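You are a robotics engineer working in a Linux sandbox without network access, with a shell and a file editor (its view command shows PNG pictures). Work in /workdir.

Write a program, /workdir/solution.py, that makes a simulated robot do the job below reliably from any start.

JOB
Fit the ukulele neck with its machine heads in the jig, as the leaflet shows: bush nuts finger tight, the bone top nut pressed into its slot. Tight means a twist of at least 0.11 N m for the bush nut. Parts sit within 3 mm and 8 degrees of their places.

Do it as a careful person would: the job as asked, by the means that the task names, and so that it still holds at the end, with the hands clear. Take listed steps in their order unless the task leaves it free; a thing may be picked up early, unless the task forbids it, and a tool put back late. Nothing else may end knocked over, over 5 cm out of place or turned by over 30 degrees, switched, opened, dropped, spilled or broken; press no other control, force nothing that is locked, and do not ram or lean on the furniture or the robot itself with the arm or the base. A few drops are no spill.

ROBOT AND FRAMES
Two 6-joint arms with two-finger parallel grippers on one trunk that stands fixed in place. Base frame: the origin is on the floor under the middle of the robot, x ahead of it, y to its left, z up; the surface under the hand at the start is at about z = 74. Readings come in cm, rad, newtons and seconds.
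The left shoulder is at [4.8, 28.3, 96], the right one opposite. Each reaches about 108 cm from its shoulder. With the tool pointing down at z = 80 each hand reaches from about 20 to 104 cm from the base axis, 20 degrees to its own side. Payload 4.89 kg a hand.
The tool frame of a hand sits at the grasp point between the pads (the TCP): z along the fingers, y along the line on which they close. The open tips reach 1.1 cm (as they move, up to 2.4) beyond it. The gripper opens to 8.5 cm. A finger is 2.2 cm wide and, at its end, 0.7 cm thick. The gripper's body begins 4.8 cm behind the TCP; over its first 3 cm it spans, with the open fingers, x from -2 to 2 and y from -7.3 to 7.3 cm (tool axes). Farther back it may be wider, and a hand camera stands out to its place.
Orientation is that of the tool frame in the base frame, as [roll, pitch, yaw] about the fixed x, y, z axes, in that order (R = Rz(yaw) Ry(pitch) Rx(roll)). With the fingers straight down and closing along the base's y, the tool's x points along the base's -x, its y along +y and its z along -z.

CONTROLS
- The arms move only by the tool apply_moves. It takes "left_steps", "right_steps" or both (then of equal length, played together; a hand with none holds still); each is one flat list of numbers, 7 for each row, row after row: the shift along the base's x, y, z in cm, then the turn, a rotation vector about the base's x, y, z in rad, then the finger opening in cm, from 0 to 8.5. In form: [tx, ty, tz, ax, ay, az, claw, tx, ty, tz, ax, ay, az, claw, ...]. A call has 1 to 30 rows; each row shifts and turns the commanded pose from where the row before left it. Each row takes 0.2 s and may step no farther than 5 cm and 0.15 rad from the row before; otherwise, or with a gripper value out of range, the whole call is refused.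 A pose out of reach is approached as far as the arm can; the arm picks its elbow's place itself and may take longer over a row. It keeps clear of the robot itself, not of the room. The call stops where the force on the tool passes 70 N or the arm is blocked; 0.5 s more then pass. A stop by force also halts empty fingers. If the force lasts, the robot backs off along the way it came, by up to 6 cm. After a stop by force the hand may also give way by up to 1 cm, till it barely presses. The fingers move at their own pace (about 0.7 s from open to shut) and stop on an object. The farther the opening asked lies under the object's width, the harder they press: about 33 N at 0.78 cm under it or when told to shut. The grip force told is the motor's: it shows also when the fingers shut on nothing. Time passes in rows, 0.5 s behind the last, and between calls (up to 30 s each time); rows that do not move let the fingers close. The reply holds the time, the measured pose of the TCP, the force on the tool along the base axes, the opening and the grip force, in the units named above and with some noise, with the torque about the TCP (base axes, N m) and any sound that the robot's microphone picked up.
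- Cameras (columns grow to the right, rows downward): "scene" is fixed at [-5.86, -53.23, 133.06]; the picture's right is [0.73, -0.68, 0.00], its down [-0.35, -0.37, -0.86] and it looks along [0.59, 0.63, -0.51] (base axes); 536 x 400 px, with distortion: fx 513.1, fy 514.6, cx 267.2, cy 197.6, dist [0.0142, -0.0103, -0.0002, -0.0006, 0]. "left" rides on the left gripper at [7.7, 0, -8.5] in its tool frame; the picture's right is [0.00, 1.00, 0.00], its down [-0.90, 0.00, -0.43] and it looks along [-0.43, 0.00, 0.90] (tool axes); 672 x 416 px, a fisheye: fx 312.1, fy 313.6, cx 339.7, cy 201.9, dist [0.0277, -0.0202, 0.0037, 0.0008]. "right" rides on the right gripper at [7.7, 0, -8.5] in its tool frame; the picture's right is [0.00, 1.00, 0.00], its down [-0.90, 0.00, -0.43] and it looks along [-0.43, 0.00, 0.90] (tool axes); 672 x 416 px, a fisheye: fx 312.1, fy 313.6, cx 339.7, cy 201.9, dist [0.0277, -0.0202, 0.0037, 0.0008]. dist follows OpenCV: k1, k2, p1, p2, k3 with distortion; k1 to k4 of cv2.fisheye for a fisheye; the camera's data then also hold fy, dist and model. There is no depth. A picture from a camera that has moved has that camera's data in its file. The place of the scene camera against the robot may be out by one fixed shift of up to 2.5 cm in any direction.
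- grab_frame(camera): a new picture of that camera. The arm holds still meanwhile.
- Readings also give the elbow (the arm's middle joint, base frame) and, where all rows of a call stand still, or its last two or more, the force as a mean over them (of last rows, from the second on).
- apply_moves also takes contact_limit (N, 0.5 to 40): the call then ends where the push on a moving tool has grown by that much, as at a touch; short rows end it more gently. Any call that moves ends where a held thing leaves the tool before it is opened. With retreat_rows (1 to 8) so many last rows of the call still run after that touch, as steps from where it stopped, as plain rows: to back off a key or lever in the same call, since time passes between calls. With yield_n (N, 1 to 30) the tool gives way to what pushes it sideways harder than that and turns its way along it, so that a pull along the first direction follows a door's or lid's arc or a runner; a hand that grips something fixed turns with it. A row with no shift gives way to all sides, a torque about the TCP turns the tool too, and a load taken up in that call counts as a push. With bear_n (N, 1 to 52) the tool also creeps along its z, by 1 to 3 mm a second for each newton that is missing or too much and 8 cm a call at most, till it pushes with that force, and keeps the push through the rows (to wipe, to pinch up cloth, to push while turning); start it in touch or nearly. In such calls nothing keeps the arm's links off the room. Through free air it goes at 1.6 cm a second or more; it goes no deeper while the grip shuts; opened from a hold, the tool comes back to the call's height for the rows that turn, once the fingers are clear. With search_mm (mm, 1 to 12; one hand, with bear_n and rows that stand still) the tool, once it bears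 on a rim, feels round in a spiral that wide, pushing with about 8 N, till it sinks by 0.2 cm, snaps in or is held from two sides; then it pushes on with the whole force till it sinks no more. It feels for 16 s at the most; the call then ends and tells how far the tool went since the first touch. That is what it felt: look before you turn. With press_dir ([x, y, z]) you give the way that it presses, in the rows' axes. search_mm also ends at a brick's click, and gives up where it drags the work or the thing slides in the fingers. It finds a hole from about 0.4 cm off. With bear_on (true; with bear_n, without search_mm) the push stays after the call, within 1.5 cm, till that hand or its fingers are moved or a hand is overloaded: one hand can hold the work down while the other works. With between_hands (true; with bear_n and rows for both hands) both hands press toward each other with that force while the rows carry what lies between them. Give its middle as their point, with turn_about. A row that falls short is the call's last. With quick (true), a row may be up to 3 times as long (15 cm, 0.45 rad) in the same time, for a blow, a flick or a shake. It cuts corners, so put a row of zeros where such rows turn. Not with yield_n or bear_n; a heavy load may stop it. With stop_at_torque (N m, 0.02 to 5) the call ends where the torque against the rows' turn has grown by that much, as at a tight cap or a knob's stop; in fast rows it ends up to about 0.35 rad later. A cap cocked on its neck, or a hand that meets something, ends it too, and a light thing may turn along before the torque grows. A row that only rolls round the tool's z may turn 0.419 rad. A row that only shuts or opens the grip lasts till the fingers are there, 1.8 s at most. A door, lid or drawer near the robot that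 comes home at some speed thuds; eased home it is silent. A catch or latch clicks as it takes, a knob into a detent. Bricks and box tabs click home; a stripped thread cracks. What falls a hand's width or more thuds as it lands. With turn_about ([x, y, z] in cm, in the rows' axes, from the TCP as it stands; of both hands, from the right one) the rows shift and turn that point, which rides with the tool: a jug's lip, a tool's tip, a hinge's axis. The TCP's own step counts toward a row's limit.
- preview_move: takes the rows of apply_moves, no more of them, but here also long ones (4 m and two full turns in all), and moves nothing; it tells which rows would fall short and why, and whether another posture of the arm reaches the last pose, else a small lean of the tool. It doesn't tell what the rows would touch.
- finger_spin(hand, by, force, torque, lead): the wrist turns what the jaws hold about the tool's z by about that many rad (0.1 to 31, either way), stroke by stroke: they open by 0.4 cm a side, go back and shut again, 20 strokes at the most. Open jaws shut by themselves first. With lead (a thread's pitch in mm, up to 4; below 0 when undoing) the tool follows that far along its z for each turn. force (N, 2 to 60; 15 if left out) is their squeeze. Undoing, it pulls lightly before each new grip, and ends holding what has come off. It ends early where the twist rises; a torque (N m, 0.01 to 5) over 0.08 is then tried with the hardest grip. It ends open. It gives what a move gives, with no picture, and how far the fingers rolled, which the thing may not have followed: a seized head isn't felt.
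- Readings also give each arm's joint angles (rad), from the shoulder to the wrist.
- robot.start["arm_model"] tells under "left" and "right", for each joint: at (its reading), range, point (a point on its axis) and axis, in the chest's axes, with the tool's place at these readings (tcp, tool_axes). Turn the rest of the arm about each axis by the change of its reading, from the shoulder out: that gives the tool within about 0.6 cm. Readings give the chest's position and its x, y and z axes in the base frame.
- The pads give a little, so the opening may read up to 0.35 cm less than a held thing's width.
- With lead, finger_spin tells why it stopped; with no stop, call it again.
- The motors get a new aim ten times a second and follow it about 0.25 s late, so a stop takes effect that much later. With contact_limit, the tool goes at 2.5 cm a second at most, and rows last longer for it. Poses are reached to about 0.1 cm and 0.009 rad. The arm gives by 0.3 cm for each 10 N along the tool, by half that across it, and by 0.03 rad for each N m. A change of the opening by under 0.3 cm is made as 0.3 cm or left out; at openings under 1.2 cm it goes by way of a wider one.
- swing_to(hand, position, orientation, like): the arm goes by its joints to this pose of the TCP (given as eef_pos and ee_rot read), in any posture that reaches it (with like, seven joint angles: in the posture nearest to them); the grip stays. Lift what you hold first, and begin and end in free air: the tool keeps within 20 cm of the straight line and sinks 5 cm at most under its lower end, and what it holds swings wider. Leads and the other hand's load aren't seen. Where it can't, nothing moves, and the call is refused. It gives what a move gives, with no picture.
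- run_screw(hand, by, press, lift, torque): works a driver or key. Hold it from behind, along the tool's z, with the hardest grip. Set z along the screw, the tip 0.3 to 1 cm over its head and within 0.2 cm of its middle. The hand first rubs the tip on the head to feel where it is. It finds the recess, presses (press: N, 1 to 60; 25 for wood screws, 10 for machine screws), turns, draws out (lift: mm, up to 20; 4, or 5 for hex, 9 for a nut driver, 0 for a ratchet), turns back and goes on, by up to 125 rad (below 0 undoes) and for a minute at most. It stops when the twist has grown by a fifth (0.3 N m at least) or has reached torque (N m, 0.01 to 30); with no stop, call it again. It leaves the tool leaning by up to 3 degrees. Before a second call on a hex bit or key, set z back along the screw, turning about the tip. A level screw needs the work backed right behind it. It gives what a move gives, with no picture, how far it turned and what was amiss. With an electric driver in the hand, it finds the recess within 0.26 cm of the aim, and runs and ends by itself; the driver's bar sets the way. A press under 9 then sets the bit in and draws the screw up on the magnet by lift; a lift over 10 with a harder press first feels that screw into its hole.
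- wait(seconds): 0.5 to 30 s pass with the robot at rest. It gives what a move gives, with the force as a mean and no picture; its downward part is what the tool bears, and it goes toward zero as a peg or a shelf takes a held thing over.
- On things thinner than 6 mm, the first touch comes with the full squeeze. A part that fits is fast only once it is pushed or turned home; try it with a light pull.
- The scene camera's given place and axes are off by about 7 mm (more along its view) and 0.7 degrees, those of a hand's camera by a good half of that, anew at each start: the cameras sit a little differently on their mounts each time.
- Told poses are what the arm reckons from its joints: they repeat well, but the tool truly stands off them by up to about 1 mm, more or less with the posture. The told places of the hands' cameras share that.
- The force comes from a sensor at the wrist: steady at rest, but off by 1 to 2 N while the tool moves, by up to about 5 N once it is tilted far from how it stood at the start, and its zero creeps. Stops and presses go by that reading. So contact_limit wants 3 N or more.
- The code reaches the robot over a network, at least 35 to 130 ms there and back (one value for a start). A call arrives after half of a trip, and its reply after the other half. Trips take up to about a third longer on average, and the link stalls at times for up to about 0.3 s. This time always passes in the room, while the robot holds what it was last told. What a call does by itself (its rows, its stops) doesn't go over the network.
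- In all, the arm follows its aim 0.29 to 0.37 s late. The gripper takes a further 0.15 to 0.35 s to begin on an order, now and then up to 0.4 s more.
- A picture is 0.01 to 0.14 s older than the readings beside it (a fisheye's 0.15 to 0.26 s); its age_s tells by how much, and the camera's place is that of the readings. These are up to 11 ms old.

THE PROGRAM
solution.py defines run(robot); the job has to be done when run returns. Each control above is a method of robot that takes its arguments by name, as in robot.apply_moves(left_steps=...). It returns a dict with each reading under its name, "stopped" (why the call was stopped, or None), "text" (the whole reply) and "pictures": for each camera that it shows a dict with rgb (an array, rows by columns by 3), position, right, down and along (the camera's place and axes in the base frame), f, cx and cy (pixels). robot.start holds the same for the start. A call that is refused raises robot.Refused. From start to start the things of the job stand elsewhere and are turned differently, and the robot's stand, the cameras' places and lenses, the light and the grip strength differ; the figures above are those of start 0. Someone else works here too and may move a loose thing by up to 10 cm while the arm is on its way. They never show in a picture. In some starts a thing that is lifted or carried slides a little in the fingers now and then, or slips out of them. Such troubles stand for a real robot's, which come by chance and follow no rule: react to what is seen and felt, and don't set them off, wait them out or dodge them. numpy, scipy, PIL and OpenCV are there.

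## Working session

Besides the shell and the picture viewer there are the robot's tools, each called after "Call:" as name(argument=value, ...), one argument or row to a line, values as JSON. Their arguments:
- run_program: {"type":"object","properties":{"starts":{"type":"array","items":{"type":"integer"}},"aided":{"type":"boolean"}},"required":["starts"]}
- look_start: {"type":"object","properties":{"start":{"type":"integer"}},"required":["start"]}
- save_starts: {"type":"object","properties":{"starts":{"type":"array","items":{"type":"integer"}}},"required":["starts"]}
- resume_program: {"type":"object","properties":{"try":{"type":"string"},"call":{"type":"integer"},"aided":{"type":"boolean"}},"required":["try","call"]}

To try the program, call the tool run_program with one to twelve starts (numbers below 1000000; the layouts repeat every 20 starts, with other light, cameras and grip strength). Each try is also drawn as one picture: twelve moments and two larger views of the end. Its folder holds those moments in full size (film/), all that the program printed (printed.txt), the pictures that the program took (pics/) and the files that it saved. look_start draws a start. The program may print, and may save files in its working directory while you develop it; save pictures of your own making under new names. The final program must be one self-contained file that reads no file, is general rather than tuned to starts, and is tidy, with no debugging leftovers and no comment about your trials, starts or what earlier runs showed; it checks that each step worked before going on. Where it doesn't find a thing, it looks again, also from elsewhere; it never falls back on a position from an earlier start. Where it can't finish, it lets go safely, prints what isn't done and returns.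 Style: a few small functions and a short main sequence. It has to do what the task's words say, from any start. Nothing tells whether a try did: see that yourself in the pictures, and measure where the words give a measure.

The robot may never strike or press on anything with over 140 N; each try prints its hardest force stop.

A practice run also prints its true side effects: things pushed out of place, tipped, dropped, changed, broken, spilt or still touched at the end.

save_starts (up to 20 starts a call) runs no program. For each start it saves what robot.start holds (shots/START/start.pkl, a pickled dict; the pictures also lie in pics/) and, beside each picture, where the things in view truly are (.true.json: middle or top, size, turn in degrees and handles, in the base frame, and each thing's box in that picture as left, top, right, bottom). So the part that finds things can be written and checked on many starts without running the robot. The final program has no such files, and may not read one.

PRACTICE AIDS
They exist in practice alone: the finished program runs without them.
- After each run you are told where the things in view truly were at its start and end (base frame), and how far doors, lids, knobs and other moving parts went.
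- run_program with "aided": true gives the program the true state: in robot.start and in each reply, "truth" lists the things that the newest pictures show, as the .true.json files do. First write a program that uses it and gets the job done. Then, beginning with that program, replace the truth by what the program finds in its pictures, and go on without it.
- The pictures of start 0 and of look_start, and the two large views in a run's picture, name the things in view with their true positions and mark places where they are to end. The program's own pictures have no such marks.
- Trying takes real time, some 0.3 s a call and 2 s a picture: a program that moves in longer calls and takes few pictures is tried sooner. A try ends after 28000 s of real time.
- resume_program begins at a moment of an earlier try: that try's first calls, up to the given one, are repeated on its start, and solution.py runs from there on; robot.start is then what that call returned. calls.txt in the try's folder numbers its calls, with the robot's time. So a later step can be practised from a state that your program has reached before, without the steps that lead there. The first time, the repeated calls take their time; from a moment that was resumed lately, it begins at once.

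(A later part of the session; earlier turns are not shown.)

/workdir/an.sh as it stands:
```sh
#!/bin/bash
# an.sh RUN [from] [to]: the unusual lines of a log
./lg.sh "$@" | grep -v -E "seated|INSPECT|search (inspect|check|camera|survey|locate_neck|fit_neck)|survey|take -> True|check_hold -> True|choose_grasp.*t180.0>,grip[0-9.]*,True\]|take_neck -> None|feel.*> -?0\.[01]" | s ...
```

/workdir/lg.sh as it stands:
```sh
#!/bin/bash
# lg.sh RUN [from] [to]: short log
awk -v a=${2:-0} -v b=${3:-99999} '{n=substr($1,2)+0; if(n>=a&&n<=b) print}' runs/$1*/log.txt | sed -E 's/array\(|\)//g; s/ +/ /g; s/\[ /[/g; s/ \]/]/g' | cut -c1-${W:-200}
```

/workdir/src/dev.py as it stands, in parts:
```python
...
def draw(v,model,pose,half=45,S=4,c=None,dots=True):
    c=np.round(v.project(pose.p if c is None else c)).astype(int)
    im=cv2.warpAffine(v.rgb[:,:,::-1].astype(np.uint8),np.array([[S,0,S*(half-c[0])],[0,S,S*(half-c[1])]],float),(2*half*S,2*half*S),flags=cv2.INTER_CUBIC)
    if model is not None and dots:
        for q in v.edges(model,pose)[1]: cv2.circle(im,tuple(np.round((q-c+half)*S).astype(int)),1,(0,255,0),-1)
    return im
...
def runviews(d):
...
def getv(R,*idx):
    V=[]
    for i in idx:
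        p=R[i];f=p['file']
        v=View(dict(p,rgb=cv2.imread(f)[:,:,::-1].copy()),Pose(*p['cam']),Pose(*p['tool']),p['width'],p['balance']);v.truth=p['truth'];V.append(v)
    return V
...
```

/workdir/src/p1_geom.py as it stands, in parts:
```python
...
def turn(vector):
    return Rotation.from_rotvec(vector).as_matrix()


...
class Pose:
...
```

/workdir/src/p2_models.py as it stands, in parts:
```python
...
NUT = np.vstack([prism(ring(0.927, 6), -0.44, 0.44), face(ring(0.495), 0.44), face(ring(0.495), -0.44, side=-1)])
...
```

Call:
run_program(
  starts=[205,208,209,210,211,215,216,218,219,202],
)

```text
start 205: the program ran to its end; ended at 2980 s after 1503 calls; force stops 0; side effects: none; picture: runs/050_start205/film.png
truly, at the start (base frame, cm): ukulele neck middle [45.8, 0.5, 76.7], turned -90.0 degrees; machine head middle [49.3, 29.5, 76.3], turned -15.0 degrees; bush washer middle [58.1, -2.0, 75.7], turned -91.0 degrees; machine head middle [55.5, 21.6, 76.3], turned -94.0 degrees; bush washer middle [58.0, -6.2, 75.7], turned -91.0 degrees; machine head middle [55.2, 12.9, 76.3], turned -89.0 degrees; bush washer middle [58.0, -10.4, 75.7], turned -91.0 degrees; machine head middle [57.7, 5.5, 76.3], turned -73.0 degrees; bush washer middle [57.9, -14.6, 75.7], turned -91.0 degrees; bush nut middle [52.0, 4.2, 74.4], turned -36.0 degrees; bush nut middle [61.2, 15.5, 74.4], turned -149.0 degrees; bush nut middle [61.8, 0.3, 74.4], turned 82.0 degrees; bush nut middle [39.3, 8.1, 74.4], turned 141.0 degrees; bone top nut middle [62.9, -12.5, 74.5], turned 175.0 degrees; address label middle [63.8, 39.0, 81.5], turned -90.0 degrees; fittings board middle [56.2, -11.0, 74.8], turned -91.0 degrees
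truly, at the end (base frame, cm): ukulele neck middle [69.1, -0.2, 77.5], turned -90.0 degrees; machine head middle [65.5, 12.2, 77.5], turned 88.0 degrees; bush washer middle [71.1, 17.2, 77.8], turned 107.0 degrees; machine head middle [72.5, 17.0, 77.5], turned -92.0 degrees; bush washer middle [71.1, 12.0, 77.8], turned -120.0 degrees; machine head middle [72.6, 11.8, 77.5], turned -91.0 degrees; bush washer middle [66.9, 17.2, 77.8], turned -125.0 degrees; machine head middle [65.5, 17.4, 77.5], turned 88.0 degrees; bush washer middle [66.9, 12.0, 77.8], turned -122.0 degrees; bush nut middle [66.9, 12.0, 78.3], turned -137.0 degrees; bush nut middle [71.1, 12.0, 78.3], turned 162.0 degrees; bush nut middle [71.1, 17.2, 78.3], turned 40.0 degrees; bush nut middle [66.9, 17.2, 78.3], turned 114.0 degrees; bone top nut middle [69.0, 8.3, 78.6], turned 90.0 degrees; blue mailer right front ear middle [45.3, 56.3, 74.1], turned to -0.0 degrees (shut 90.0, open 0.0); blue mailer right inner wall middle [53.2, 48.9, 74.1], turned to -0.0 degrees (shut 90.0, open 0.0)
truly, parts that move: blue mailer right front ear turns from 90 (shut) to 0 (open) degrees: -0 at the start, -0 to -0 on the way, -0 at the end; blue mailer right inner wall turns from 90 (shut) to 0 (open) degrees: -0 at the start, -0 to -0 on the way, -0 at the end; blue mailer right wall top turns from 90 (shut) to 0 (open) degrees: -0 at the start, -0 to -0 on the way, -0 at the end
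Trying again: a machine head isn't where it was last seen
Trying again: stopped in row 5 (left hand): the held thing left the tool; the commanded pose is now the measured one
Done: machine heads into the jig
Done: neck onto the posts
Trying again: stopped in row 5 (left hand): the held thing left the tool; the commanded pose is now the measured one
Trying again: stopped in row 4 (left hand): the held thing left the tool; the commanded pose is now the measured one
Trying again: stopped in row 4 (left hand): the held thing left the tool; the commanded pose is now the measured one
Trying again: stopped in row 4 (left hand): the held thing left the tool; the commanded pose is now the measured one
Done: washers onto the posts
Done: bush nuts onto the posts
Done: bush nuts tight
Done: bone nut into its slot

start 208: the program ran to its end; ended at 2648 s after 1224 calls; force stops 0; side effects: none; picture: runs/050_start208/film.png
truly, at the start (base frame, cm): ukulele neck middle [47.3, -8.1, 76.7], turned -89.0 degrees; machine head middle [60.9, 17.6, 76.3], turned -89.0 degrees; bush washer middle [58.3, -12.5, 75.7], turned -90.0 degrees; machine head middle [55.9, 26.4, 76.3], turned 71.0 degrees; bush washer middle [58.3, -16.7, 75.7], turned -90.0 degrees; machine head middle [58.5, 10.3, 76.3], turned -85.0 degrees; bush washer middle [58.3, -20.9, 75.7], turned -90.0 degrees; machine head middle [59.2, 1.1, 76.3], turned 66.0 degrees; bush washer middle [58.3, -25.1, 75.7], turned -90.0 degrees; bush nut middle [48.8, -33.8, 74.4], turned 0.0 degrees; bush nut middle [64.1, -35.7, 74.4], turned -82.0 degrees; bush nut middle [40.8, -7.7, 74.4], turned -30.0 degrees; bush nut middle [55.9, -6.3, 74.4], turned -23.0 degrees; bone top nut middle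 [52.5, -34.7, 74.5], turned 14.0 degrees; address label middle [63.8, 29.0, 81.5], turned -90.0 degrees; label feeder middle [68.1, 29.0, 77.7], turned -90.0 degrees
truly, at the end (base frame, cm): ukulele neck middle [69.0, -10.2, 77.5], turned -90.0 degrees; machine head middle [65.5, 2.2, 77.5], turned 88.0 degrees; bush washer middle [66.9, 7.2, 77.8], turned -121.0 degrees; machine head middle [65.5, 7.4, 77.5], turned 89.0 degrees; bush washer middle [71.1, 2.0, 77.8], turned 155.0 degrees; machine head middle [72.5, 1.8, 77.5], turned -92.0 degrees; bush washer middle [66.9, 2.0, 77.8], turned -119.0 degrees; machine head middle [72.6, 7.0, 77.5], turned -91.0 degrees; bush washer middle [71.1, 7.2, 77.8], turned -120.0 degrees; bush nut middle [66.9, 7.2, 78.3], turned 101.0 degrees; bush nut middle [71.1, 7.2, 78.3], turned 42.0 degrees; bush nut middle [66.9, 2.0, 78.3], turned -79.0 degrees; bush nut middle [71.1, 2.0, 78.3], turned -135.0 degrees; bone top nut middle [69.0, -1.7, 78.6], turned 90.0 degrees; blue mailer right front ear middle [45.3, 46.3, 74.1], turned to -0.0 degrees (shut 90.0, open 0.0); blue mailer front wall middle [45.2, 56.5, 74.1], turned to 0.0 degrees (shut 90.0, open 0.0)
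truly, parts that move: blue mailer right front ear turns from 90 (shut) to 0 (open) degrees: -0 at the start, -0 to -0 on the way, -0 at the end; blue mailer front wall turns from 90 (shut) to 0 (open) degrees: 0 at the start, 0 to 0 on the way, 0 at the end; blue mailer right wall top turns from 90 (shut) to 0 (open) degrees: -0 at the start, -0 to -0 on the way, -0 at the end; blue mailer right inner wall turns from 90 (shut) to 0 (open) degrees: -0 at the start, -0 to -0 on the way, -0 at the end; blue mailer right lid wing turns from 90 (shut) to 0 (open) degrees: 0 at the start, 0 to 0 on the way, 0 at the end; blue mailer right outer wall turns from 90 (shut) to 0 (open) degrees: -0 at the start, -0 to -0 on the way, -0 at the end; blue mailer right back ear turns from 90 (shut) to 0 (open) degrees: 0 at the start, 0 to 0 on the way, 0 at the end
Trying again: a machine head isn't where it was last seen
Done: machine heads into the jig
Done: neck onto the posts
Trying again: stopped in row 5 (left hand): the held thing left the tool; the commanded pose is now the measured one
Trying again: stopped in row 1 (left hand): the held thing left the tool; the commanded pose is now the measured one
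Done: washers onto the posts
Done: bush nuts onto the posts
Done: bush nuts tight
Done: bone nut into its slot

start 209: the program ran to its end; ended at 1990 s after 799 calls; force stops 0; side effects: none; picture: runs/050_start209/film.png
truly, at the start (base frame, cm): ukulele neck middle [44.4, 4.9, 76.7], turned -86.0 degrees; machine head middle [63.4, 31.3, 76.3], turned -96.0 degrees; bush washer middle [58.3, 2.5, 75.7], turned -90.0 degrees; machine head middle [53.6, 16.0, 76.3], turned -125.0 degrees; bush washer middle [58.3, -1.7, 75.7], turned -90.0 degrees; machine head middle [52.6, 30.4, 76.3], turned 166.0 degrees; bush washer middle [58.3, -5.9, 75.7], turned -90.0 degrees; machine head middle [56.7, 9.7, 76.3], turned -94.0 degrees; bush washer middle [58.3, -10.1, 75.7], turned -90.0 degrees; bush nut middle [61.8, 1.5, 74.4], turned -52.0 degrees; bush nut middle [59.9, 18.1, 74.4], turned -145.0 degrees; bush nut middle [52.2, -17.0, 74.9], turned -77.0 degrees; bush nut middle [62.1, -13.5, 74.4], turned -39.0 degrees; bone top nut middle [53.1, -13.9, 75.3], turned -95.0 degrees; back plate middle [67.0, -38.0, 74.8], turned -90.0 degrees; address label middle [63.8, 44.0, 81.5], turned -90.0 degrees
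truly, at the end (base frame, cm): ukulele neck middle [69.0, 4.8, 77.5], turned -90.0 degrees; machine head middle [72.5, 22.0, 77.5], turned -92.0 degrees; bush washer middle [66.9, 22.2, 77.8], turned -128.0 degrees; machine head middle [65.5, 17.2, 77.5], turned 89.0 degrees; bush washer middle [71.1, 17.0, 77.8], turned 52.0 degrees; machine head middle [65.5, 22.4, 77.5], turned 88.0 degrees; bush washer middle [71.1, 22.2, 77.8], turned -79.0 degrees; machine head middle [72.5, 16.8, 77.5], turned -92.0 degrees; bush washer middle [66.9, 17.0, 77.8], turned -114.0 degrees; bush nut middle [66.9, 17.0, 78.3], turned 101.0 degrees; bush nut middle [71.1, 17.0, 78.3], turned 40.0 degrees; bush nut middle [71.1, 22.2, 78.3], turned 71.0 degrees; bush nut middle [66.9, 22.2, 78.3], turned 110.0 degrees; bone top nut middle [69.0, 13.3, 78.6], turned -90.0 degrees; phaser pedal middle [60.0, -56.0, 78.3], turned -90.0 degrees; blue mailer right inner wall middle [53.2, 53.9, 74.1], turned to -0.0 degrees (shut 90.0, open 0.0)
truly, parts that move: blue mailer right inner wall turns from 90 (shut) to 0 (open) degrees: -0 at the start, -0 to -0 on the way, -0 at the end
Trying again: a machine head isn't where it was last seen
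Done: machine heads into the jig
Done: neck onto the posts
Done: washers onto the posts
Done: bush nuts onto the posts
Done: bush nuts tight
Done: bone nut into its slot

start 210: the program ran to its end; ended at 2074 s after 856 calls; force stops 0; side effects: none; picture: runs/050_start210/film.png
truly, at the start (base frame, cm): ukulele neck middle [40.4, -9.4, 76.7], turned -87.0 degrees; machine head middle [38.8, 18.6, 76.3], turned -139.0 degrees; bush washer middle [53.9, -8.5, 75.7], turned -87.0 degrees; machine head middle [52.4, 15.4, 76.3], turned -113.0 degrees; bush washer middle [54.1, -12.7, 75.7], turned -87.0 degrees; machine head middle [52.5, 24.9, 76.3], turned -156.0 degrees; bush washer middle [54.3, -16.9, 75.7], turned -87.0 degrees; machine head middle [50.7, 5.6, 76.3], turned 172.0 degrees; bush washer middle [54.6, -21.1, 75.7], turned -87.0 degrees; bush nut middle [57.1, 0.2, 74.4], turned -153.0 degrees; bush nut middle [56.3, 8.8, 74.4], turned -132.0 degrees; bush nut middle [52.6, -2.6, 74.4], turned 12.0 degrees; bush nut middle [50.0, -12.9, 75.2], turned -119.0 degrees; bone top nut middle [47.7, -6.4, 74.5], turned -179.0 degrees; address label middle [58.8, 34.0, 81.5], turned -90.0 degrees; label feeder middle [63.1, 34.0, 77.7], turned -90.0 degrees
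truly, at the end (base frame, cm): ukulele neck middle [64.1, -5.2, 77.5], turned -90.0 degrees; machine head middle [67.5, 6.8, 77.5], turned -92.0 degrees; bush washer middle [61.9, 7.0, 77.8], turned -121.0 degrees; machine head middle [60.5, 12.4, 77.5], turned 89.0 degrees; bush washer middle [66.1, 7.0, 77.8], turned -119.0 degrees; machine head middle [60.5, 7.2, 77.5], turned 89.0 degrees; bush washer middle [61.9, 12.2, 77.8], turned 57.0 degrees; machine head middle [67.5, 12.0, 77.5], turned -92.0 degrees; bush washer middle [66.1, 12.2, 77.8], turned -125.0 degrees; bush nut middle [66.1, 7.0, 78.3], turned -18.0 degrees; bush nut middle [61.9, 7.0, 78.3], turned -30.0 degrees; bush nut middle [66.1, 12.2, 78.3], turned -79.0 degrees; bush nut middle [61.9, 12.2, 78.3], turned 102.0 degrees; bone top nut middle [64.0, 3.3, 78.6], turned 90.0 degrees; new board middle [52.5, -50.0, 75.2], turned -90.0 degrees; blue mailer right outer wall middle [48.2, 50.3, 74.1], turned to -0.0 degrees (shut 90.0, open 0.0)
truly, parts that move: blue mailer right outer wall turns from 90 (shut) to 0 (open) degrees: -0 at the start, -0 to -0 on the way, -0 at the end; blue mailer right wall top turns from 90 (shut) to 0 (open) degrees: -0 at the start, -0 to -0 on the way, -0 at the end; blue mailer right inner wall turns from 90 (shut) to 0 (open) degrees: -0 at the start, -0 to -0 on the way, -0 at the end
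Trying again: a machine head isn't where it was last seen
Done: machine heads into the jig
Done: neck onto the posts
Done: washers onto the posts
Trying again: stopped in row 4 (left hand): the held thing left the tool; the commanded pose is now the measured one
Done: bush nuts onto the posts
Done: bush nuts tight
Done: bone nut into its slot

start 211: the program ran to its end; ended at 1866 s after 780 calls; force stops 0; side effects: none; picture: runs/050_start211/film.png
truly, at the start (base frame, cm): ukulele neck middle [42.5, -29.2, 76.8], turned -111.0 degrees; machine head middle [49.4, 18.6, 76.3], turned -89.0 degrees; bush washer middle [52.3, -13.5, 75.7], turned -94.0 degrees; machine head middle [49.5, 4.1, 76.3], turned -112.0 degrees; bush washer middle [52.0, -17.7, 75.7], turned -94.0 degrees; machine head middle [56.7, 7.0, 76.3], turned 3.0 degrees; bush washer middle [51.7, -21.8, 75.7], turned -94.0 degrees; machine head middle [50.5, -2.0, 76.3], turned -95.0 degrees; bush washer middle [51.4, -26.0, 75.7], turned -94.0 degrees; bush nut middle [61.1, 16.7, 74.4], turned 51.0 degrees; bush nut middle [56.3, 17.0, 74.4], turned -130.0 degrees; bush nut middle [56.9, -20.2, 74.4], turned 151.0 degrees; bush nut middle [57.2, -3.6, 74.4], turned -152.0 degrees; bone top nut middle [49.3, -30.7, 75.3], turned -4.0 degrees; address label middle [58.8, 29.0, 81.5], turned -90.0 degrees; fittings board middle [49.9, -22.3, 74.8], turned -94.0 degrees
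truly, at the end (base frame, cm): ukulele neck middle [64.1, -10.2, 77.5], turned -90.0 degrees; machine head middle [60.4, 7.4, 77.5], turned 89.0 degrees; bush washer middle [66.1, 2.0, 77.8], turned -105.0 degrees; machine head middle [67.5, 1.8, 77.5], turned -92.0 degrees; bush washer middle [66.1, 7.2, 77.8], turned 63.0 degrees; machine head middle [67.5, 7.0, 77.5], turned -92.0 degrees; bush washer middle [61.9, 7.2, 77.8], turned -110.0 degrees; machine head middle [60.5, 2.2, 77.5], turned 88.0 degrees; bush washer middle [61.9, 2.0, 77.8], turned 103.0 degrees; bush nut middle [66.1, 2.0, 78.3], turned 44.0 degrees; bush nut middle [61.9, 2.0, 78.3], turned 163.0 degrees; bush nut middle [61.9, 7.2, 78.3], turned -75.0 degrees; bush nut middle [66.1, 7.2, 78.3], turned -16.0 degrees; bone top nut middle [64.0, -1.7, 78.6], turned 90.0 degrees; new board middle [52.5, -55.0, 75.2], turned -90.0 degrees; blue mailer right outer wall middle [48.2, 45.2, 74.1], turned to -0.0 degrees (shut 90.0, open 0.0)
truly, parts that move: blue mailer right outer wall turns from 90 (shut) to 0 (open) degrees: -0 at the start, -0 to -0 on the way, -0 at the end; blue mailer right front ear turns from 90 (shut) to 0 (open) degrees: -0 at the start, -0 to -0 on the way, -0 at the end; blue mailer right wall top turns from 90 (shut) to 0 (open) degrees: -0 at the start, -0 to -0 on the way, -0 at the end; blue mailer right inner wall turns from 90 (shut) to 0 (open) degrees: -0 at the start, -0 to -0 on the way, -0 at the end; blue mailer right lid wing turns from 90 (shut) to 0 (open) degrees: 0 at the start, 0 to 0 on the way, 0 at the end; blue mailer tuck flap turns from 90 (shut) to 0 (open) degrees: -0 at the start, -0 to -0 on the way, -0 at the end
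Done: machine heads into the jig
Done: neck onto the posts
Trying again: stopped in row 2 (left hand): the held thing left the tool; the commanded pose is now the measured one
Trying again: stopped in row 2 (left hand): the held thing left the tool; the commanded pose is now the measured one
Done: washers onto the posts
Done: bush nuts onto the posts
Done: bush nuts tight
Done: bone nut into its slot

start 215: the program ran to its end; ended at 2420 s after 1417 calls; force stops 0; side effects: none; picture: runs/050_start215/film.png
truly, at the start (base frame, cm): ukulele neck middle [49.9, -8.2, 76.8], turned 97.0 degrees; machine head middle [51.7, 29.9, 76.3], turned -65.0 degrees; bush washer middle [63.3, 7.5, 75.7], turned -90.0 degrees; machine head middle [63.8, 43.4, 76.3], turned -15.0 degrees; bush washer middle [63.3, 3.3, 75.7], turned -90.0 degrees; machine head middle [60.3, 26.4, 76.3], turned 115.0 degrees; bush washer middle [63.3, -0.9, 75.7], turned -90.0 degrees; machine head middle [60.2, 15.0, 76.3], turned -104.0 degrees; bush washer middle [63.3, -5.1, 75.7], turned -90.0 degrees; bush nut middle [64.8, -8.9, 75.2], turned 135.0 degrees; bush nut middle [55.8, -15.9, 74.4], turned 110.0 degrees; bush nut middle [67.4, -5.2, 74.4], turned 56.0 degrees; bush nut middle [56.9, -10.7, 74.4], turned 165.0 degrees; bone top nut middle [64.2, -15.1, 74.5], turned -5.0 degrees; new board middle [62.5, -35.0, 75.2], turned -90.0 degrees; back plate middle [72.0, -33.0, 74.8], turned -90.0 degrees
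truly, at the end (base frame, cm): ukulele neck middle [74.0, 9.7, 77.5], turned -90.0 degrees; machine head middle [70.5, 27.3, 77.5], turned 90.0 degrees; bush washer middle [71.9, 27.1, 77.8], turned -90.0 degrees; machine head middle [77.5, 21.8, 77.5], turned -90.0 degrees; bush washer middle [76.1, 21.9, 77.8], turned -118.0 degrees; machine head middle [77.6, 27.0, 77.5], turned -90.0 degrees; bush washer middle [76.1, 27.2, 77.8], turned -90.0 degrees; machine head middle [70.5, 22.1, 77.5], turned 90.0 degrees; bush washer middle [71.9, 21.9, 77.8], turned 24.0 degrees; bush nut middle [71.9, 27.2, 78.9], turned 91.0 degrees; bush nut middle [76.1, 22.0, 78.9], turned 0.0 degrees; bush nut middle [67.4, -5.2, 74.4], turned 56.0 degrees; bush nut middle [71.9, 22.0, 78.9], turned -30.0 degrees; bone top nut middle [64.2, -15.2, 74.5], turned -6.0 degrees; phaser pedal middle [65.0, -51.0, 78.3], turned -90.0 degrees; blue mailer right inner wall middle [58.2, 58.9, 74.1], turned to -0.0 degrees (shut 90.0, open 0.0)
truly, parts that move: blue mailer right inner wall turns from 90 (shut) to 0 (open) degrees: -0 at the start, -0 to -0 on the way, -0 at the end
Trying again: a machine head isn't where it was last seen
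Done: machine heads into the jig
Done: neck onto the posts
Trying again: a washer isn't where it was last seen
Done: washers onto the posts
Not done: bush nuts onto the posts; bush nuts tight; bone nut into its slot

start 216: the program ran to its end; ended at 1894 s after 768 calls; force stops 0; side effects: none; picture: runs/050_start216/film.png
truly, at the start (base frame, cm): ukulele neck middle [41.0, -0.2, 76.7], turned -90.0 degrees; machine head middle [54.8, 8.7, 76.3], turned -108.0 degrees; bush washer middle [53.3, -2.5, 75.7], turned -90.0 degrees; machine head middle [39.2, 28.3, 76.3], turned 157.0 degrees; bush washer middle [53.3, -6.7, 75.7], turned -90.0 degrees; machine head middle [50.5, 15.3, 76.3], turned 46.0 degrees; bush washer middle [53.3, -10.9, 75.7], turned -90.0 degrees; machine head middle [56.9, 19.8, 76.3], turned -175.0 degrees; bush washer middle [53.3, -15.1, 75.7], turned -90.0 degrees; bush nut middle [57.2, -21.6, 74.4], turned 87.0 degrees; bush nut middle [54.7, 29.0, 74.4], turned -14.0 degrees; bush nut middle [53.1, 3.9, 74.4], turned 141.0 degrees; bush nut middle [34.9, -7.8, 74.4], turned -69.0 degrees; bone top nut middle [48.7, -19.1, 75.3], turned 123.0 degrees; address label middle [58.8, 39.0, 81.5], turned -90.0 degrees; back plate middle [62.0, -43.0, 74.8], turned -90.0 degrees
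truly, at the end (base frame, cm): ukulele neck middle [64.0, -0.2, 77.5], turned -90.0 degrees; machine head middle [60.5, 12.2, 77.5], turned 88.0 degrees; bush washer middle [66.1, 12.0, 77.8], turned -119.0 degrees; machine head middle [67.5, 11.8, 77.5], turned -92.0 degrees; bush washer middle [61.9, 17.2, 77.8], turned -115.0 degrees; machine head middle [60.5, 17.4, 77.5], turned 88.0 degrees; bush washer middle [66.1, 17.2, 77.8], turned -120.0 degrees; machine head middle [67.5, 17.0, 77.5], turned -92.0 degrees; bush washer middle [61.9, 12.0, 77.8], turned -121.0 degrees; bush nut middle [66.1, 12.0, 78.3], turned -141.0 degrees; bush nut middle [66.1, 17.2, 78.3], turned -141.0 degrees; bush nut middle [61.9, 17.2, 78.3], turned -21.0 degrees; bush nut middle [61.9, 12.0, 78.3], turned -140.0 degrees; bone top nut middle [64.0, 8.3, 78.6], turned -90.0 degrees; blue mailer right inner wall middle [48.2, 48.9, 74.1], turned to -0.0 degrees (shut 90.0, open 0.0); blue mailer right wall top middle [48.2, 52.0, 74.1], turned to -0.0 degrees (shut 90.0, open 0.0)
truly, parts that move: blue mailer right inner wall turns from 90 (shut) to 0 (open) degrees: -0 at the start, -0 to -0 on the way, -0 at the end; blue mailer right wall top turns from 90 (shut) to 0 (open) degrees: -0 at the start, -0 to -0 on the way, -0 at the end
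Done: machine heads into the jig
Done: neck onto the posts
Trying again: a washer isn't where it was last seen
Done: washers onto the posts
Trying again: a bush nut isn't where it was last seen
Done: bush nuts onto the posts
Done: bush nuts tight
Done: bone nut into its slot

start 218: the program ran to its end; ended at 1913 s after 746 calls; force stops 0; side effects: none; picture: runs/050_start218/film.png
truly, at the start (base frame, cm): ukulele neck middle [51.7, -1.4, 76.7], turned -92.0 degrees; machine head middle [60.1, 19.8, 76.3], turned -159.0 degrees; bush washer middle [63.3, -2.5, 75.7], turned -90.0 degrees; machine head middle [60.8, 30.2, 76.3], turned 136.0 degrees; bush washer middle [63.3, -6.7, 75.7], turned -90.0 degrees; machine head middle [71.6, 28.5, 76.3], turned -7.0 degrees; bush washer middle [63.3, -10.9, 75.7], turned -90.0 degrees; machine head middle [61.8, 10.0, 76.3], turned -99.0 degrees; bush washer middle [63.3, -15.1, 75.7], turned -90.0 degrees; bush nut middle [62.9, 4.1, 74.4], turned -108.0 degrees; bush nut middle [44.8, -3.6, 74.4], turned -119.0 degrees; bush nut middle [58.3, -16.6, 75.2], turned 15.0 degrees; bush nut middle [67.1, -22.4, 74.4], turned -152.0 degrees; bone top nut middle [52.5, -24.4, 74.5], turned 94.0 degrees; address label middle [68.8, 39.0, 81.5], turned -90.0 degrees; fittings board middle [61.5, -11.5, 74.8], turned -90.0 degrees
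truly, at the end (base frame, cm): ukulele neck middle [74.1, -0.2, 77.5], turned -90.0 degrees; machine head middle [77.5, 17.0, 77.5], turned -92.0 degrees; bush washer middle [76.1, 12.0, 77.8], turned -118.0 degrees; machine head middle [70.5, 12.2, 77.5], turned 88.0 degrees; bush washer middle [71.9, 17.2, 77.8], turned -119.0 degrees; machine head middle [77.5, 11.8, 77.5], turned -92.0 degrees; bush washer middle [76.1, 17.2, 77.8], turned -105.0 degrees; machine head middle [70.5, 17.4, 77.5], turned 89.0 degrees; bush washer middle [71.9, 12.0, 77.8], turned -124.0 degrees; bush nut middle [76.1, 12.0, 78.3], turned 98.0 degrees; bush nut middle [71.9, 17.2, 78.3], turned -130.0 degrees; bush nut middle [76.1, 17.2, 78.3], turned 160.0 degrees; bush nut middle [71.9, 12.0, 78.3], turned 101.0 degrees; bone top nut middle [74.0, 8.3, 78.6], turned 90.0 degrees; new board middle [62.5, -45.0, 75.2], turned -90.0 degrees; phaser pedal middle [65.0, -61.0, 78.3], turned -90.0 degrees
truly, parts that move: blue mailer right front ear turns from 90 (shut) to 0 (open) degrees: -0 at the start, -0 to -0 on the way, -0 at the end; blue mailer right inner wall turns from 90 (shut) to 0 (open) degrees: -0 at the start, -0 to -0 on the way, -0 at the end; blue mailer right wall top turns from 90 (shut) to 0 (open) degrees: -0 at the start, -0 to -0 on the way, -0 at the end
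Trying again: a machine head isn't where it was last seen
Done: machine heads into the jig
Done: neck onto the posts
Done: washers onto the posts
Done: bush nuts onto the posts
Done: bush nuts tight
Done: bone nut into its slot

start 219: the program ran to its end; ended at 2200 s after 921 calls; force stops 0; side effects: none; picture: runs/050_start219/film.png
truly, at the start (base frame, cm): ukulele neck middle [46.5, -1.2, 76.7], turned -91.0 degrees; machine head middle [49.8, 27.7, 76.3], turned -2.0 degrees; bush washer middle [58.3, -7.5, 75.7], turned -90.0 degrees; machine head middle [61.9, 23.3, 76.3], turned 21.0 degrees; bush washer middle [58.3, -11.7, 75.7], turned -90.0 degrees; machine head middle [54.6, 19.1, 76.3], turned 11.0 degrees; bush washer middle [58.3, -15.9, 75.7], turned -90.0 degrees; machine head middle [54.9, 5.4, 76.3], turned -26.0 degrees; bush washer middle [58.3, -20.1, 75.7], turned -90.0 degrees; bush nut middle [38.2, 5.1, 74.4], turned -118.0 degrees; bush nut middle [62.4, -4.0, 74.4], turned 79.0 degrees; bush nut middle [60.1, 0.3, 74.4], turned -131.0 degrees; bush nut middle [59.2, -26.7, 75.2], turned -155.0 degrees; bone top nut middle [53.8, -8.0, 75.3], turned 117.0 degrees; address label middle [63.8, 34.0, 81.5], turned -90.0 degrees; label feeder middle [68.1, 34.0, 77.7], turned -90.0 degrees
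truly, at the end (base frame, cm): ukulele neck middle [69.1, -5.2, 77.5], turned -90.0 degrees; machine head middle [65.5, 7.2, 77.5], turned 88.0 degrees; bush washer middle [66.9, 12.2, 77.8], turned -125.0 degrees; machine head middle [72.5, 6.8, 77.5], turned -92.0 degrees; bush washer middle [71.1, 12.2, 77.8], turned -120.0 degrees; machine head middle [65.5, 12.4, 77.5], turned 89.0 degrees; bush washer middle [71.1, 7.0, 77.8], turned -121.0 degrees; machine head middle [72.5, 12.0, 77.5], turned -92.0 degrees; bush washer middle [66.9, 7.0, 77.8], turned -120.0 degrees; bush nut middle [71.1, 7.0, 78.3], turned 101.0 degrees; bush nut middle [66.9, 7.0, 78.3], turned -129.0 degrees; bush nut middle [66.9, 12.2, 78.3], turned -137.0 degrees; bush nut middle [71.1, 12.2, 78.3], turned 102.0 degrees; bone top nut middle [69.1, 3.3, 78.6], turned -90.0 degrees; new board middle [57.5, -50.0, 75.2], turned -90.0 degrees; phaser pedal middle [60.0, -66.0, 78.3], turned -90.0 degrees
truly, parts that move: blue mailer right front ear turns from 90 (shut) to 0 (open) degrees: -0 at the start, -0 to -0 on the way, -0 at the end; blue mailer right outer wall turns from 90 (shut) to 0 (open) degrees: -0 at the start, -0 to -0 on the way, -0 at the end; blue mailer right inner wall turns from 90 (shut) to 0 (open) degrees: -0 at the start, -0 to -0 on the way, -0 at the end; blue mailer right wall top turns from 90 (shut) to 0 (open) degrees: -0 at the start, -0 to -0 on the way, -0 at the end
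Trying again: stopped in row 6 (left hand): the held thing left the tool; the commanded pose is now the measured one
Done: machine heads into the jig
Done: neck onto the posts
Done: washers onto the posts
Trying again: a bush nut isn't where it was last seen
Done: bush nuts onto the posts
Done: bush nuts tight
Trying again: stopped in row 4 (left hand): the held thing left the tool; the commanded pose is now the measured one
Done: bone nut into its slot

start 202: the program ran to its end; ended at 2838 s after 1343 calls; force stops 0; side effects: none; picture: runs/050_start202/film.png
truly, at the start (base frame, cm): ukulele neck middle [39.1, -2.4, 76.7], turned -86.0 degrees; machine head middle [50.0, 27.2, 76.3], turned 11.0 degrees; bush washer middle [53.3, -2.5, 75.7], turned -90.0 degrees; machine head middle [56.2, 25.4, 76.3], turned 176.0 degrees; bush washer middle [53.3, -6.7, 75.7], turned -90.0 degrees; machine head middle [49.4, 11.5, 76.3], turned 96.0 degrees; bush washer middle [53.3, -10.9, 75.7], turned -90.0 degrees; machine head middle [53.5, 5.9, 76.3], turned -102.0 degrees; bush washer middle [53.3, -15.1, 75.7], turned -90.0 degrees; bush nut middle [52.8, 34.9, 74.4], turned 62.0 degrees; bush nut middle [53.7, -20.4, 75.2], turned -16.0 degrees; bush nut middle [57.1, -6.3, 74.4], turned -19.0 degrees; bush nut middle [49.4, -23.8, 74.8], turned -179.0 degrees; bone top nut middle [43.9, -25.5, 74.5], turned -86.0 degrees; address label middle [58.8, 39.0, 81.5], turned -90.0 degrees; fittings board middle [51.5, -11.5, 74.8], turned -90.0 degrees
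truly, at the end (base frame, cm): ukulele neck middle [64.1, -0.2, 77.5], turned -90.0 degrees; machine head middle [67.5, 11.8, 77.5], turned -92.0 degrees; bush washer middle [66.1, 12.1, 77.8], turned -120.0 degrees; machine head middle [67.5, 17.0, 77.5], turned -92.0 degrees; bush washer middle [66.1, 17.2, 77.8], turned -79.0 degrees; machine head middle [60.5, 12.2, 77.5], turned 88.0 degrees; bush washer middle [61.9, 17.3, 77.8], turned -131.0 degrees; machine head middle [60.5, 17.4, 77.5], turned 90.0 degrees; bush washer middle [61.9, 12.0, 77.8], turned 69.0 degrees; bush nut middle [66.1, 12.0, 78.3], turned -17.0 degrees; bush nut middle [61.9, 17.2, 78.3], turned 101.0 degrees; bush nut middle [61.9, 12.0, 78.3], turned 89.0 degrees; bush nut middle [66.1, 17.2, 78.3], turned -140.0 degrees; bone top nut middle [64.0, 8.4, 78.6], turned 90.0 degrees; blue mailer right inner wall middle [48.2, 48.9, 74.1], turned to -0.0 degrees (shut 90.0, open 0.0); address label middle [58.8, 39.0, 81.5], turned -90.0 degrees
truly, parts that move: blue mailer right inner wall turns from 90 (shut) to 0 (open) degrees: -0 at the start, -0 to -0 on the way, -0 at the end; blue mailer right wall top turns from 90 (shut) to 0 (open) degrees: -0 at the start, -0 to -0 on the way, -0 at the end; blue mailer right front ear turns from 90 (shut) to 0 (open) degrees: -0 at the start, -0 to -0 on the way, -0 at the end
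Done: machine heads into the jig
Done: neck onto the posts
Trying again: stopped in row 1 (left hand): the held thing left the tool; the commanded pose is now the measured one
Trying again: stopped in row 4 (left hand): the held thing left the tool; the commanded pose is now the measured one
Trying again: stopped in row 5 (left hand): the held thing left the tool; the commanded pose is now the measured one
Done: washers onto the posts
Trying again: a bush nut isn't where it was last seen
Trying again: a bush nut isn't where it was last seen
Done: bush nuts onto the posts
Done: bush nuts tight
Done: bone nut into its slot
```

```bash
cd /workdir; awk 'NR%12==1' /tmp/mem.log | cut -c1-100; ./an.sh 050_start215 | awk '/Done: washers/{f=1} f' | head -90
```

```text
[616] PRINT Done: washers onto the posts
[622] locate bush nut -> [0.77,<[65.66 -9.3 75.28] y40.8 t0.0>]
[636] feel left -1.3 -> 0.66
[636] insert -> True
[651] locate bush nut -> [0.80,<[56.93 -10.74 74.52] y16.1 t0.0>]
[674] locate bush nut -> [0.82,<[56.93 -10.71 74.49] y16.0 t0.0>]
[678] feel left -2.5 -> 0.48
[680] take -> False
[693] locate bush nut -> [0.81,<[56.92 -10.71 74.5] y16.3 t0.0>]
[716] locate bush nut -> [0.81,<[56.93 -10.68 74.48] y15.4 t0.0>]
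[720] feel left -2.5 -> 0.57
[722] take -> False
[735] locate bush nut -> [0.81,<[56.92 -10.7 74.51] y15.8 t0.0>]
[753] feel left -1.23 -> 0.74
[753] insert -> True
[768] locate bush nut -> [0.82,<[55.85 -15.94 74.51] y20.9 t0.0>]
[783] feel left -1.2 -> 0.55
[783] insert -> True
[798] locate bush nut -> [0.78,<[67.4 -5.16 74.48] y28.0 t0.0>]
[802] feel left -2.5 -> 1.01
[804] take -> False
[817] locate bush nut -> [0.76,<[67.42 -5.14 74.45] y27.0 t0.0>]
[821] feel left -2.5 -> 1.39
[823] take -> False
[836] locate bush nut -> [0.77,<[67.42 -5.14 74.52] y26.5 t0.0>]
[841] feel left -2.5 -> 0.60
[843] take -> False
[856] locate bush nut -> [0.78,<[67.4 -5.14 74.51] y25.8 t0.0>]
[861] feel left -2.5 -> 0.92
[863] take -> False
[876] locate bush nut -> [0.78,<[67.41 -5.16 74.51] y27.3 t0.0>]
[880] feel left -2.5 -> 0.97
[882] take -> False
[895] locate bush nut -> [0.77,<[67.42 -5.16 74.52] y26.5 t0.0>]
[899] feel left -2.5 -> 0.92
[901] take -> False
[914] locate bush nut -> [0.74,<[67.41 -5.14 74.53] y25.8 t0.0>]
[918] feel left -2.5 -> 1.35
[920] take -> False
[933] locate bush nut -> [0.79,<[67.41 -5.14 74.5] y27.2 t0.0>]
[937] feel left -2.5 -> 0.89
[939] take -> False
[952] locate bush nut -> [0.77,<[67.42 -5.14 74.5] y26.3 t0.0>]
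[956] feel left -2.5 -> 1.32
[958] take -> False
[971] locate bush nut -> [0.78,<[67.4 -5.13 74.47] y27.7 t0.0>]
[975] feel left -2.5 -> 0.98
[977] take -> False
[990] locate bush nut -> [0.75,<[67.4 -5.14 74.5] y26.2 t0.0>]
[990] choose_grasp -> [<[66.63 -5.37 76.62] y-163.8 t180.0>,<[-0.8 0. 2.13] y170.0 t180.0>,grip1.65,False]
[994] feel left -2.5 -> 0.60
[996] take -> False
[1009] locate bush nut -> [0.78,<[67.41 -5.14 74.48] y25.7 t0.0>]
[1013] feel left -2.5 -> 0.97
[1015] take -> False
[1028] locate bush nut -> [0.77,<[67.41 -5.14 74.51] y26.0 t0.0>]
[1028] choose_grasp -> [<[66.74 -4.69 76.63] y146.0 t180.0>,<[-0.8 -0. 2.13] y120.0 t180.0>,grip1.65,False]
[1032] feel left -2.5 -> 1.33
[1034] take -> False
[1047] locate bush nut -> [0.77,<[67.41 -5.14 74.51] y26.8 t0.0>]
[1051] feel left -2.5 -> 0.97
[1053] take -> False
[1066] locate bush nut -> [0.77,<[67.41 -5.14 74.48] y28.0 t0.0>]
[1066] choose_grasp -> [<[68.15 -5.44 76.61] y158.0 t180.0>,<[0.8 0. 2.13] y130.0 t180.0>,grip1.65,False]
[1070] feel left -2.5 -> 1.05
[1072] take -> False
[1085] locate bush nut -> [0.78,<[67.41 -5.14 74.48] y28.3 t0.0>]
[1089] feel left -2.5 -> 1.33
[1091] take -> False
[1104] locate bush nut -> [0.78,<[67.41 -5.13 74.5] y26.7 t0.0>]
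[1104] choose_grasp -> [<[68.2 -5.04 76.62] y-173.3 t180.0>,<[0.8 0. 2.13] y160.0 t180.0>,grip1.65,False]
[1108] feel left -2.5 -> 0.98
[1110] take -> False
[1123] locate bush nut -> [0.78,<[67.43 -5.14 74.5] y26.1 t0.0>]
[1123] choose_grasp -> [<[66.71 -5.49 76.63] y-153.9 t180.0>,<[-0.8 0. 2.13] y180.0 t180.0>,grip1.65,False]
[1127] feel left -2.5 -> 0.92
[1129] take -> False
[1142] locate bush nut -> [0.79,<[67.4 -5.14 74.5] y27.0 t0.0>]
[1142] choose_grasp -> [<[66.6 -5.09 76.63] y-3.0 t180.0>,<[0.8 0. 2.13] y-30.0 t180.0>,grip1.65,False]
[1146] feel left -2.5 -> 0.52
[1148] take -> False
[1161] locate bush nut -> [0.75,<[67.41 -5.16 74.51] y26.2 t0.0>]
[1165] feel left -2.5 -> 0.97
[1167] take -> False
[1180] locate bush nut -> [0.77,<[67.41 -5.14 74.51] y26.3 t0.0>]
[1184] feel left -2.5 -> 1.27
[1186] take -> False
[1199] locate bush nut -> [0.76,<[67.41 -5.14 74.48] y25.5 t0.0>]
[1203] feel left -2.5 -> 1.02
[1205] take -> Falseawk: fatal: cannot open file `/tmp/mem.log' for reading: No such file or directory
```

```bash
cd /workdir && pkill -f mem.sh; ./lg.sh 050_start215 651 830 | grep -v -E "seated|INSPECT|search inspect" | head -70; cat > src/t15.py <<'EOF'
from dev import *
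R=runviews('050_start215');V=getv(R,794,796,798)
P=Pose((67.41,-5.15,74.48),turn(.47*Z))
ims=[draw(v,NUT,P,110,2) for v in V]
V2=getv(R,647,649,651);P2=Pose((56.93,-10.72,74.48),turn(.28*Z))
ims+=[draw(v,NUT,P2,110,2) for v in V2]
cv2.imwrite('/workdir/v/a.png',np.vstack([np.hstack(ims[:3]),np.hstack(ims[3:])]))
EOF
cd src; python3 t15.py
```

```text
[651 1113s] locate bush nut [#647,#649,#651] [56.95, -10.7 , 74.41] [225] 1.80 -> [0.80,<[56.93 -10.74 74.52] y16.1 t0.0>]
[651 1113s] choose_grasp -> [<[56.74 -10.8 76.64] y16.1 t180.0>,<[0.2 0. 2.13] y0.0 t180.0>,grip1.65,True]
[653 1121s] feel left [0.01, 0.01, -4.91] 0.50 -> -0.00
[655 1125s] feel left [0. , 0. , -2.5] 0.25 -> -0.05
[656 1127s] take -> True
[658 1130s] feel left [-0. , -0. , -0.6] -> 0.14
[674 1154s] locate bush nut [#670,#672,#674] [56.93, -10.74, 74.52] [225] 1.80 -> [0.82,<[56.93 -10.71 74.49] y16.0 t0.0>]
[674 1154s] choose_grasp -> [<[56.64 -10.44 76.62] y136.0 t180.0>,<[-0.4 0. 2.13] y120.0 t180.0>,grip1.65,True]
[676 1160s] feel left [0.03, 0.04, -4.87] 0.50 -> -0.09
[678 1165s] feel left [0. , 0. , -2.5] 0.25 -> 0.48
[680 1168s] take -> False
[693 1187s] locate bush nut [#689,#691,#693] [56.93, -10.71, 74.49] [225] 1.80 -> [0.81,<[56.92 -10.71 74.5] y16.3 t0.0>]
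[693 1187s] choose_grasp -> [<[57.32 -10.74 76.62] y176.3 t180.0>,<[0.4 0. 2.13] y160.0 t180.0>,grip1.65,True]
[695 1194s] feel left [-0.04, 0.04, -4.85] 0.50 -> 0.08
[697 1198s] feel left [0. , 0. , -2.5] 0.25 -> 0.04
[698 1200s] take -> True
[700 1203s] feel left [-0. , -0. , -0.6] -> 0.14
[716 1227s] locate bush nut [#712,#714,#716] [56.92, -10.71, 74.5] [225] 1.80 -> [0.81,<[56.93 -10.68 74.48] y15.4 t0.0>]
[716 1227s] choose_grasp -> [<[56.77 -11.04 76.6] y65.4 t180.0>,<[0.4 -0. 2.13] y50.0 t180.0>,grip1.65,True]
[718 1235s] feel left [-0.01, 0.02, -4.94] 0.50 -> -0.01
[720 1239s] feel left [0. , 0. , -2.5] 0.25 -> 0.57
[722 1242s] take -> False
[735 1261s] locate bush nut [#731,#733,#735] [56.93, -10.68, 74.48] [225] 1.80 -> [0.81,<[56.92 -10.7 74.51] y15.8 t0.0>]
[735 1261s] choose_grasp -> [<[56.53 -10.6 76.63] y-14.2 t180.0>,<[0.4 0. 2.13] y-30.0 t180.0>,grip1.65,True]
[737 1267s] feel left [-0.02, 0.01, -4.89] 0.50 -> 0.01
[739 1271s] feel left [0. , -0. , -2.5] 0.25 -> -0.12
[740 1273s] take -> True
[744 1281s] search check_hold [#744] [0.48,<[0.4 -0. 2.02] y-30.0 t180.0>]
[744 1281s] search check_hold [#744] [0.33,<[1.66 -0. 3.38] y-31.8 t158.4>]
[744 1281s] check_hold -> True
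[747 1286s] feel left [-0. , -0. , -1.5] 0.25 -> 0.03
[753 1294s] feel left [-0. , -0. , -1.23] 0.10 -> 0.74
[753 1294s] insert -> True
[768 1315s] locate bush nut [#764,#766,#768] [55.85, -15.92, 74.41] [225] 1.80 -> [0.82,<[55.85 -15.94 74.51] y20.9 t0.0>]
[768 1315s] choose_grasp -> [<[55.91 -15.55 76.64] y-99.1 t180.0>,<[0.4 0. 2.13] y-120.0 t180.0>,grip1.65,True]
[770 1323s] feel left [0.04, 0. , -4.87] 0.50 -> -0.03
[772 1327s] feel left [0. , 0. , -2.5] 0.25 -> -0.01
[773 1329s] take -> True
[777 1337s] search check_hold [#777] [0.47,<[0.31 -0. 2.13] y-120.0 t180.0>]
[777 1337s] search check_hold [#777] [0.42,<[-0.41 -0. 3.37] y-119.9 t174.1>]
[777 1337s] check_hold -> True
[781 1342s] feel left [-0. , -0. , -1.5] 0.25 -> 0.01
[783 1346s] feel left [-0. , -0. , -1.2] 0.10 -> 0.55
[783 1346s] insert -> True
[798 1367s] locate bush nut [#794,#796,#798] [67.42, -5.13, 74.46] [225] 1.80 -> [0.78,<[67.4 -5.16 74.48] y28.0 t0.0>]
[798 1367s] choose_grasp -> [<[67.4 -5.16 76.61] y178.0 t180.0>,<[0. 0. 2.13] y150.0 t180.0>,grip1.65,True]
[800 1374s] feel left [-0. , -0.05, -4.84] 0.50 -> 0.04
[802 1378s] feel left [0. , -0. , -2.5] 0.25 -> 1.01
[804 1381s] take -> False
[817 1400s] locate bush nut [#813,#815,#817] [67.4 , -5.16, 74.48] [225] 1.80 -> [0.76,<[67.42 -5.14 74.45] y27.0 t0.0>]
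[817 1400s] choose_grasp -> [<[67.25 -5.03 76.58] y147.0 t180.0>,<[-0.2 0. 2.13] y120.0 t180.0>,grip1.65,True]
[819 1406s] feel left [0.03, -0. , -4.96] 0.50 -> -0.02
[821 1410s] feel left [0. , 0. , -2.5] 0.25 -> 1.39
[823 1413s] take -> False
```

View /workdir/v/a.png

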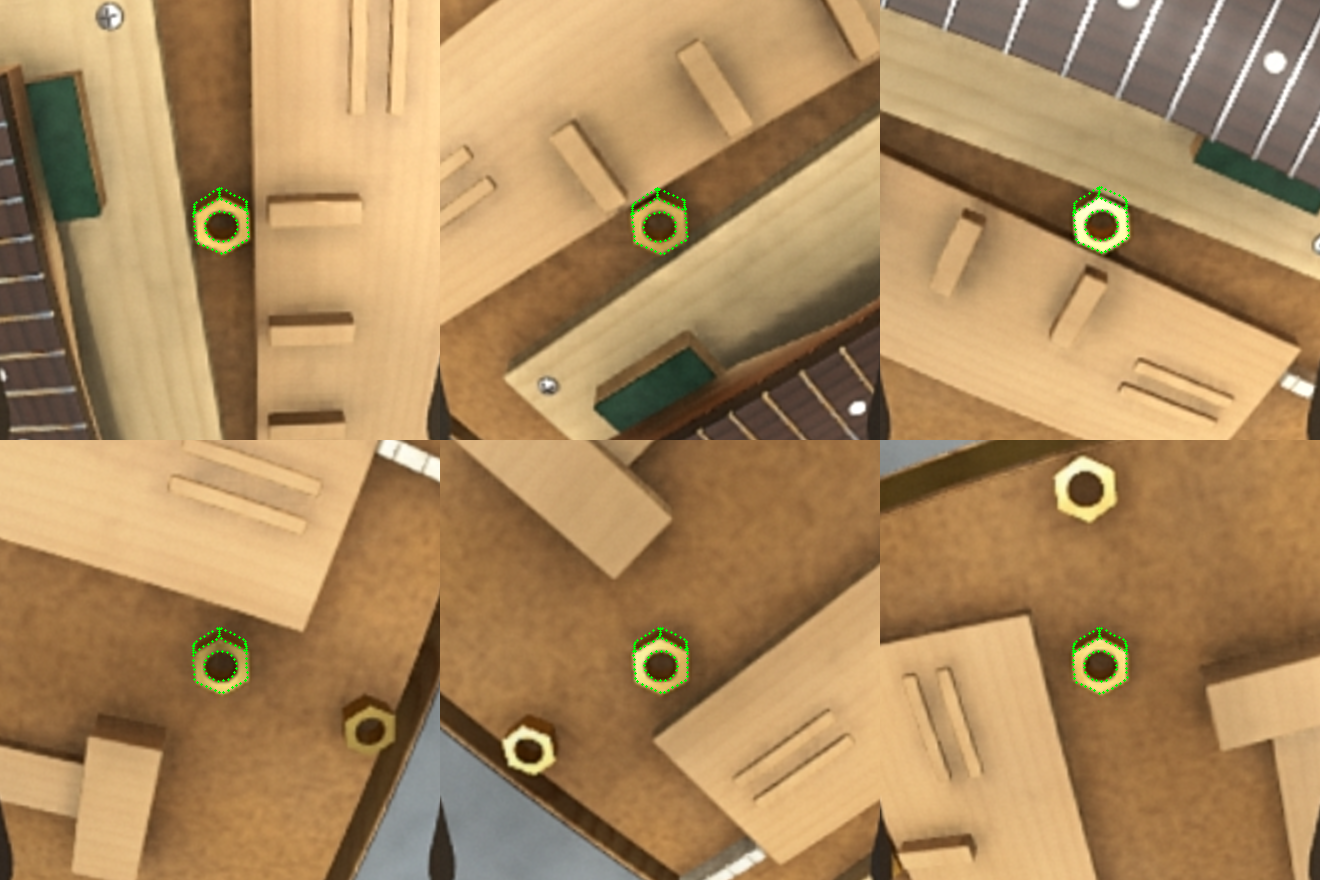

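```bash
cd /workdir && for s in 202 205 208 209 210 211 215 216 218 219; do echo $s $(./lg.sh 050_start$s | grep -A1 "take -> True" | grep -c -E "feel .*-0.6 ?\] ->") of $(grep -c "take -> True" runs/050_start$s/log.txt) fails $(grep -c "take -> False" runs/050_start$s/log.txt) $(tail -1 runs/050_start$s/log.txt); done; ./an.sh 050_start215 | awk '/Done: neck/{f=1} /Done: washers/{f=0} f'
```

```text
202 1 of 27 fails 2 [1343 2838s] END real 4545
205 2 of 25 fails 10 [1503 2980s] END real 4652
208 3 of 25 fails 1 [1224 2648s] END real 4102
209 3 of 17 fails 0 [799 1990s] END real 3320
210 1 of 19 fails 0 [856 2074s] END real 3444
211 0 of 14 fails 1 [780 1866s] END real 3130
215 4 of 17 fails 35 [1417 2420s] END real 3413
216 0 of 15 fails 0 [768 1894s] END real 3247
218 0 of 16 fails 0 [746 1913s] END real 3217
219 0 of 19 fails 1 [921 2200s] END real 3719
[341] PRINT Done: neck onto the posts
[347] locate washer -> [0.81,<[63.33 7.5 75.7] y0.7 t0.0>]
[352] grip 1.2 1.76 25.9
[363] feel left -1.29 -> 0.35
[363] insert -> True
[378] locate washer -> [0.80,<[63.34 -5.1 75.67] y5.0 t0.0>]
[378] choose_grasp -> [<[63.54 -5.38 78.25] y125.0 t145.6>,<[-1.17 0. 2.32] y115.5 t145.6>,grip1.8,True]
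[385] grip 1.45 1.76 13.0
[397] feel left -1.22 -> 0.84
[400] feel left -1.25 -> 0.85
[411] feel left -1.25 -> 0.82
[422] feel left -1.26 -> 0.84
[430] feel left -1.21 -> 0.82
[433] feel left -1.23 -> 0.84
[436] feel left -1.19 -> 0.81
[439] feel left -1.25 -> 0.82
[450] feel left -1.23 -> 0.81
[461] feel left -1.25 -> 0.82
[466] feel left -1.23 -> 0.83
[467] insert -> False
[468] free_spot left 0.60 -> <[62.5 25. 74.] y73.3 t145.6>
[471] feel left -4. -> 1.36
[474] set_down left washer -> None
[487] locate washer -> [0.80,<[62.64 25.05 74.13] y2.5 t0.0>]
[487] choose_grasp -> [<[62.45 25.35 76.73] y-57.5 t145.6>,<[-1.17 0. 2.35] y-64.5 t145.6>,grip1.8,True]
[492] feel left [-0. , -0. , -0.6] -> 0.48
[494] grip 1.45 1.76 11.5
[504] feel left -1.22 -> 0.20
[504] insert -> True
[520] locate washer -> [0.19,<[65.22 2.31 74.75] y-23.4 t66.8>]
[520] PRINT Trying again: a washer isn't where it was last seen
[561] locate washer -> [0.77,<[65.66 2.76 75.67] y-0.2 t0.0>]
[566] grip 1.2 1.76 25.3
[576] feel left -1.24 -> 0.40
[576] insert -> True
[591] locate washer -> [0.81,<[65.02 -1.31 75.69] y-2.9 t0.0>]
[597] grip 1.2 1.76 25.0
[607] feel left -1.24 -> 0.39
[607] insert -> True
```

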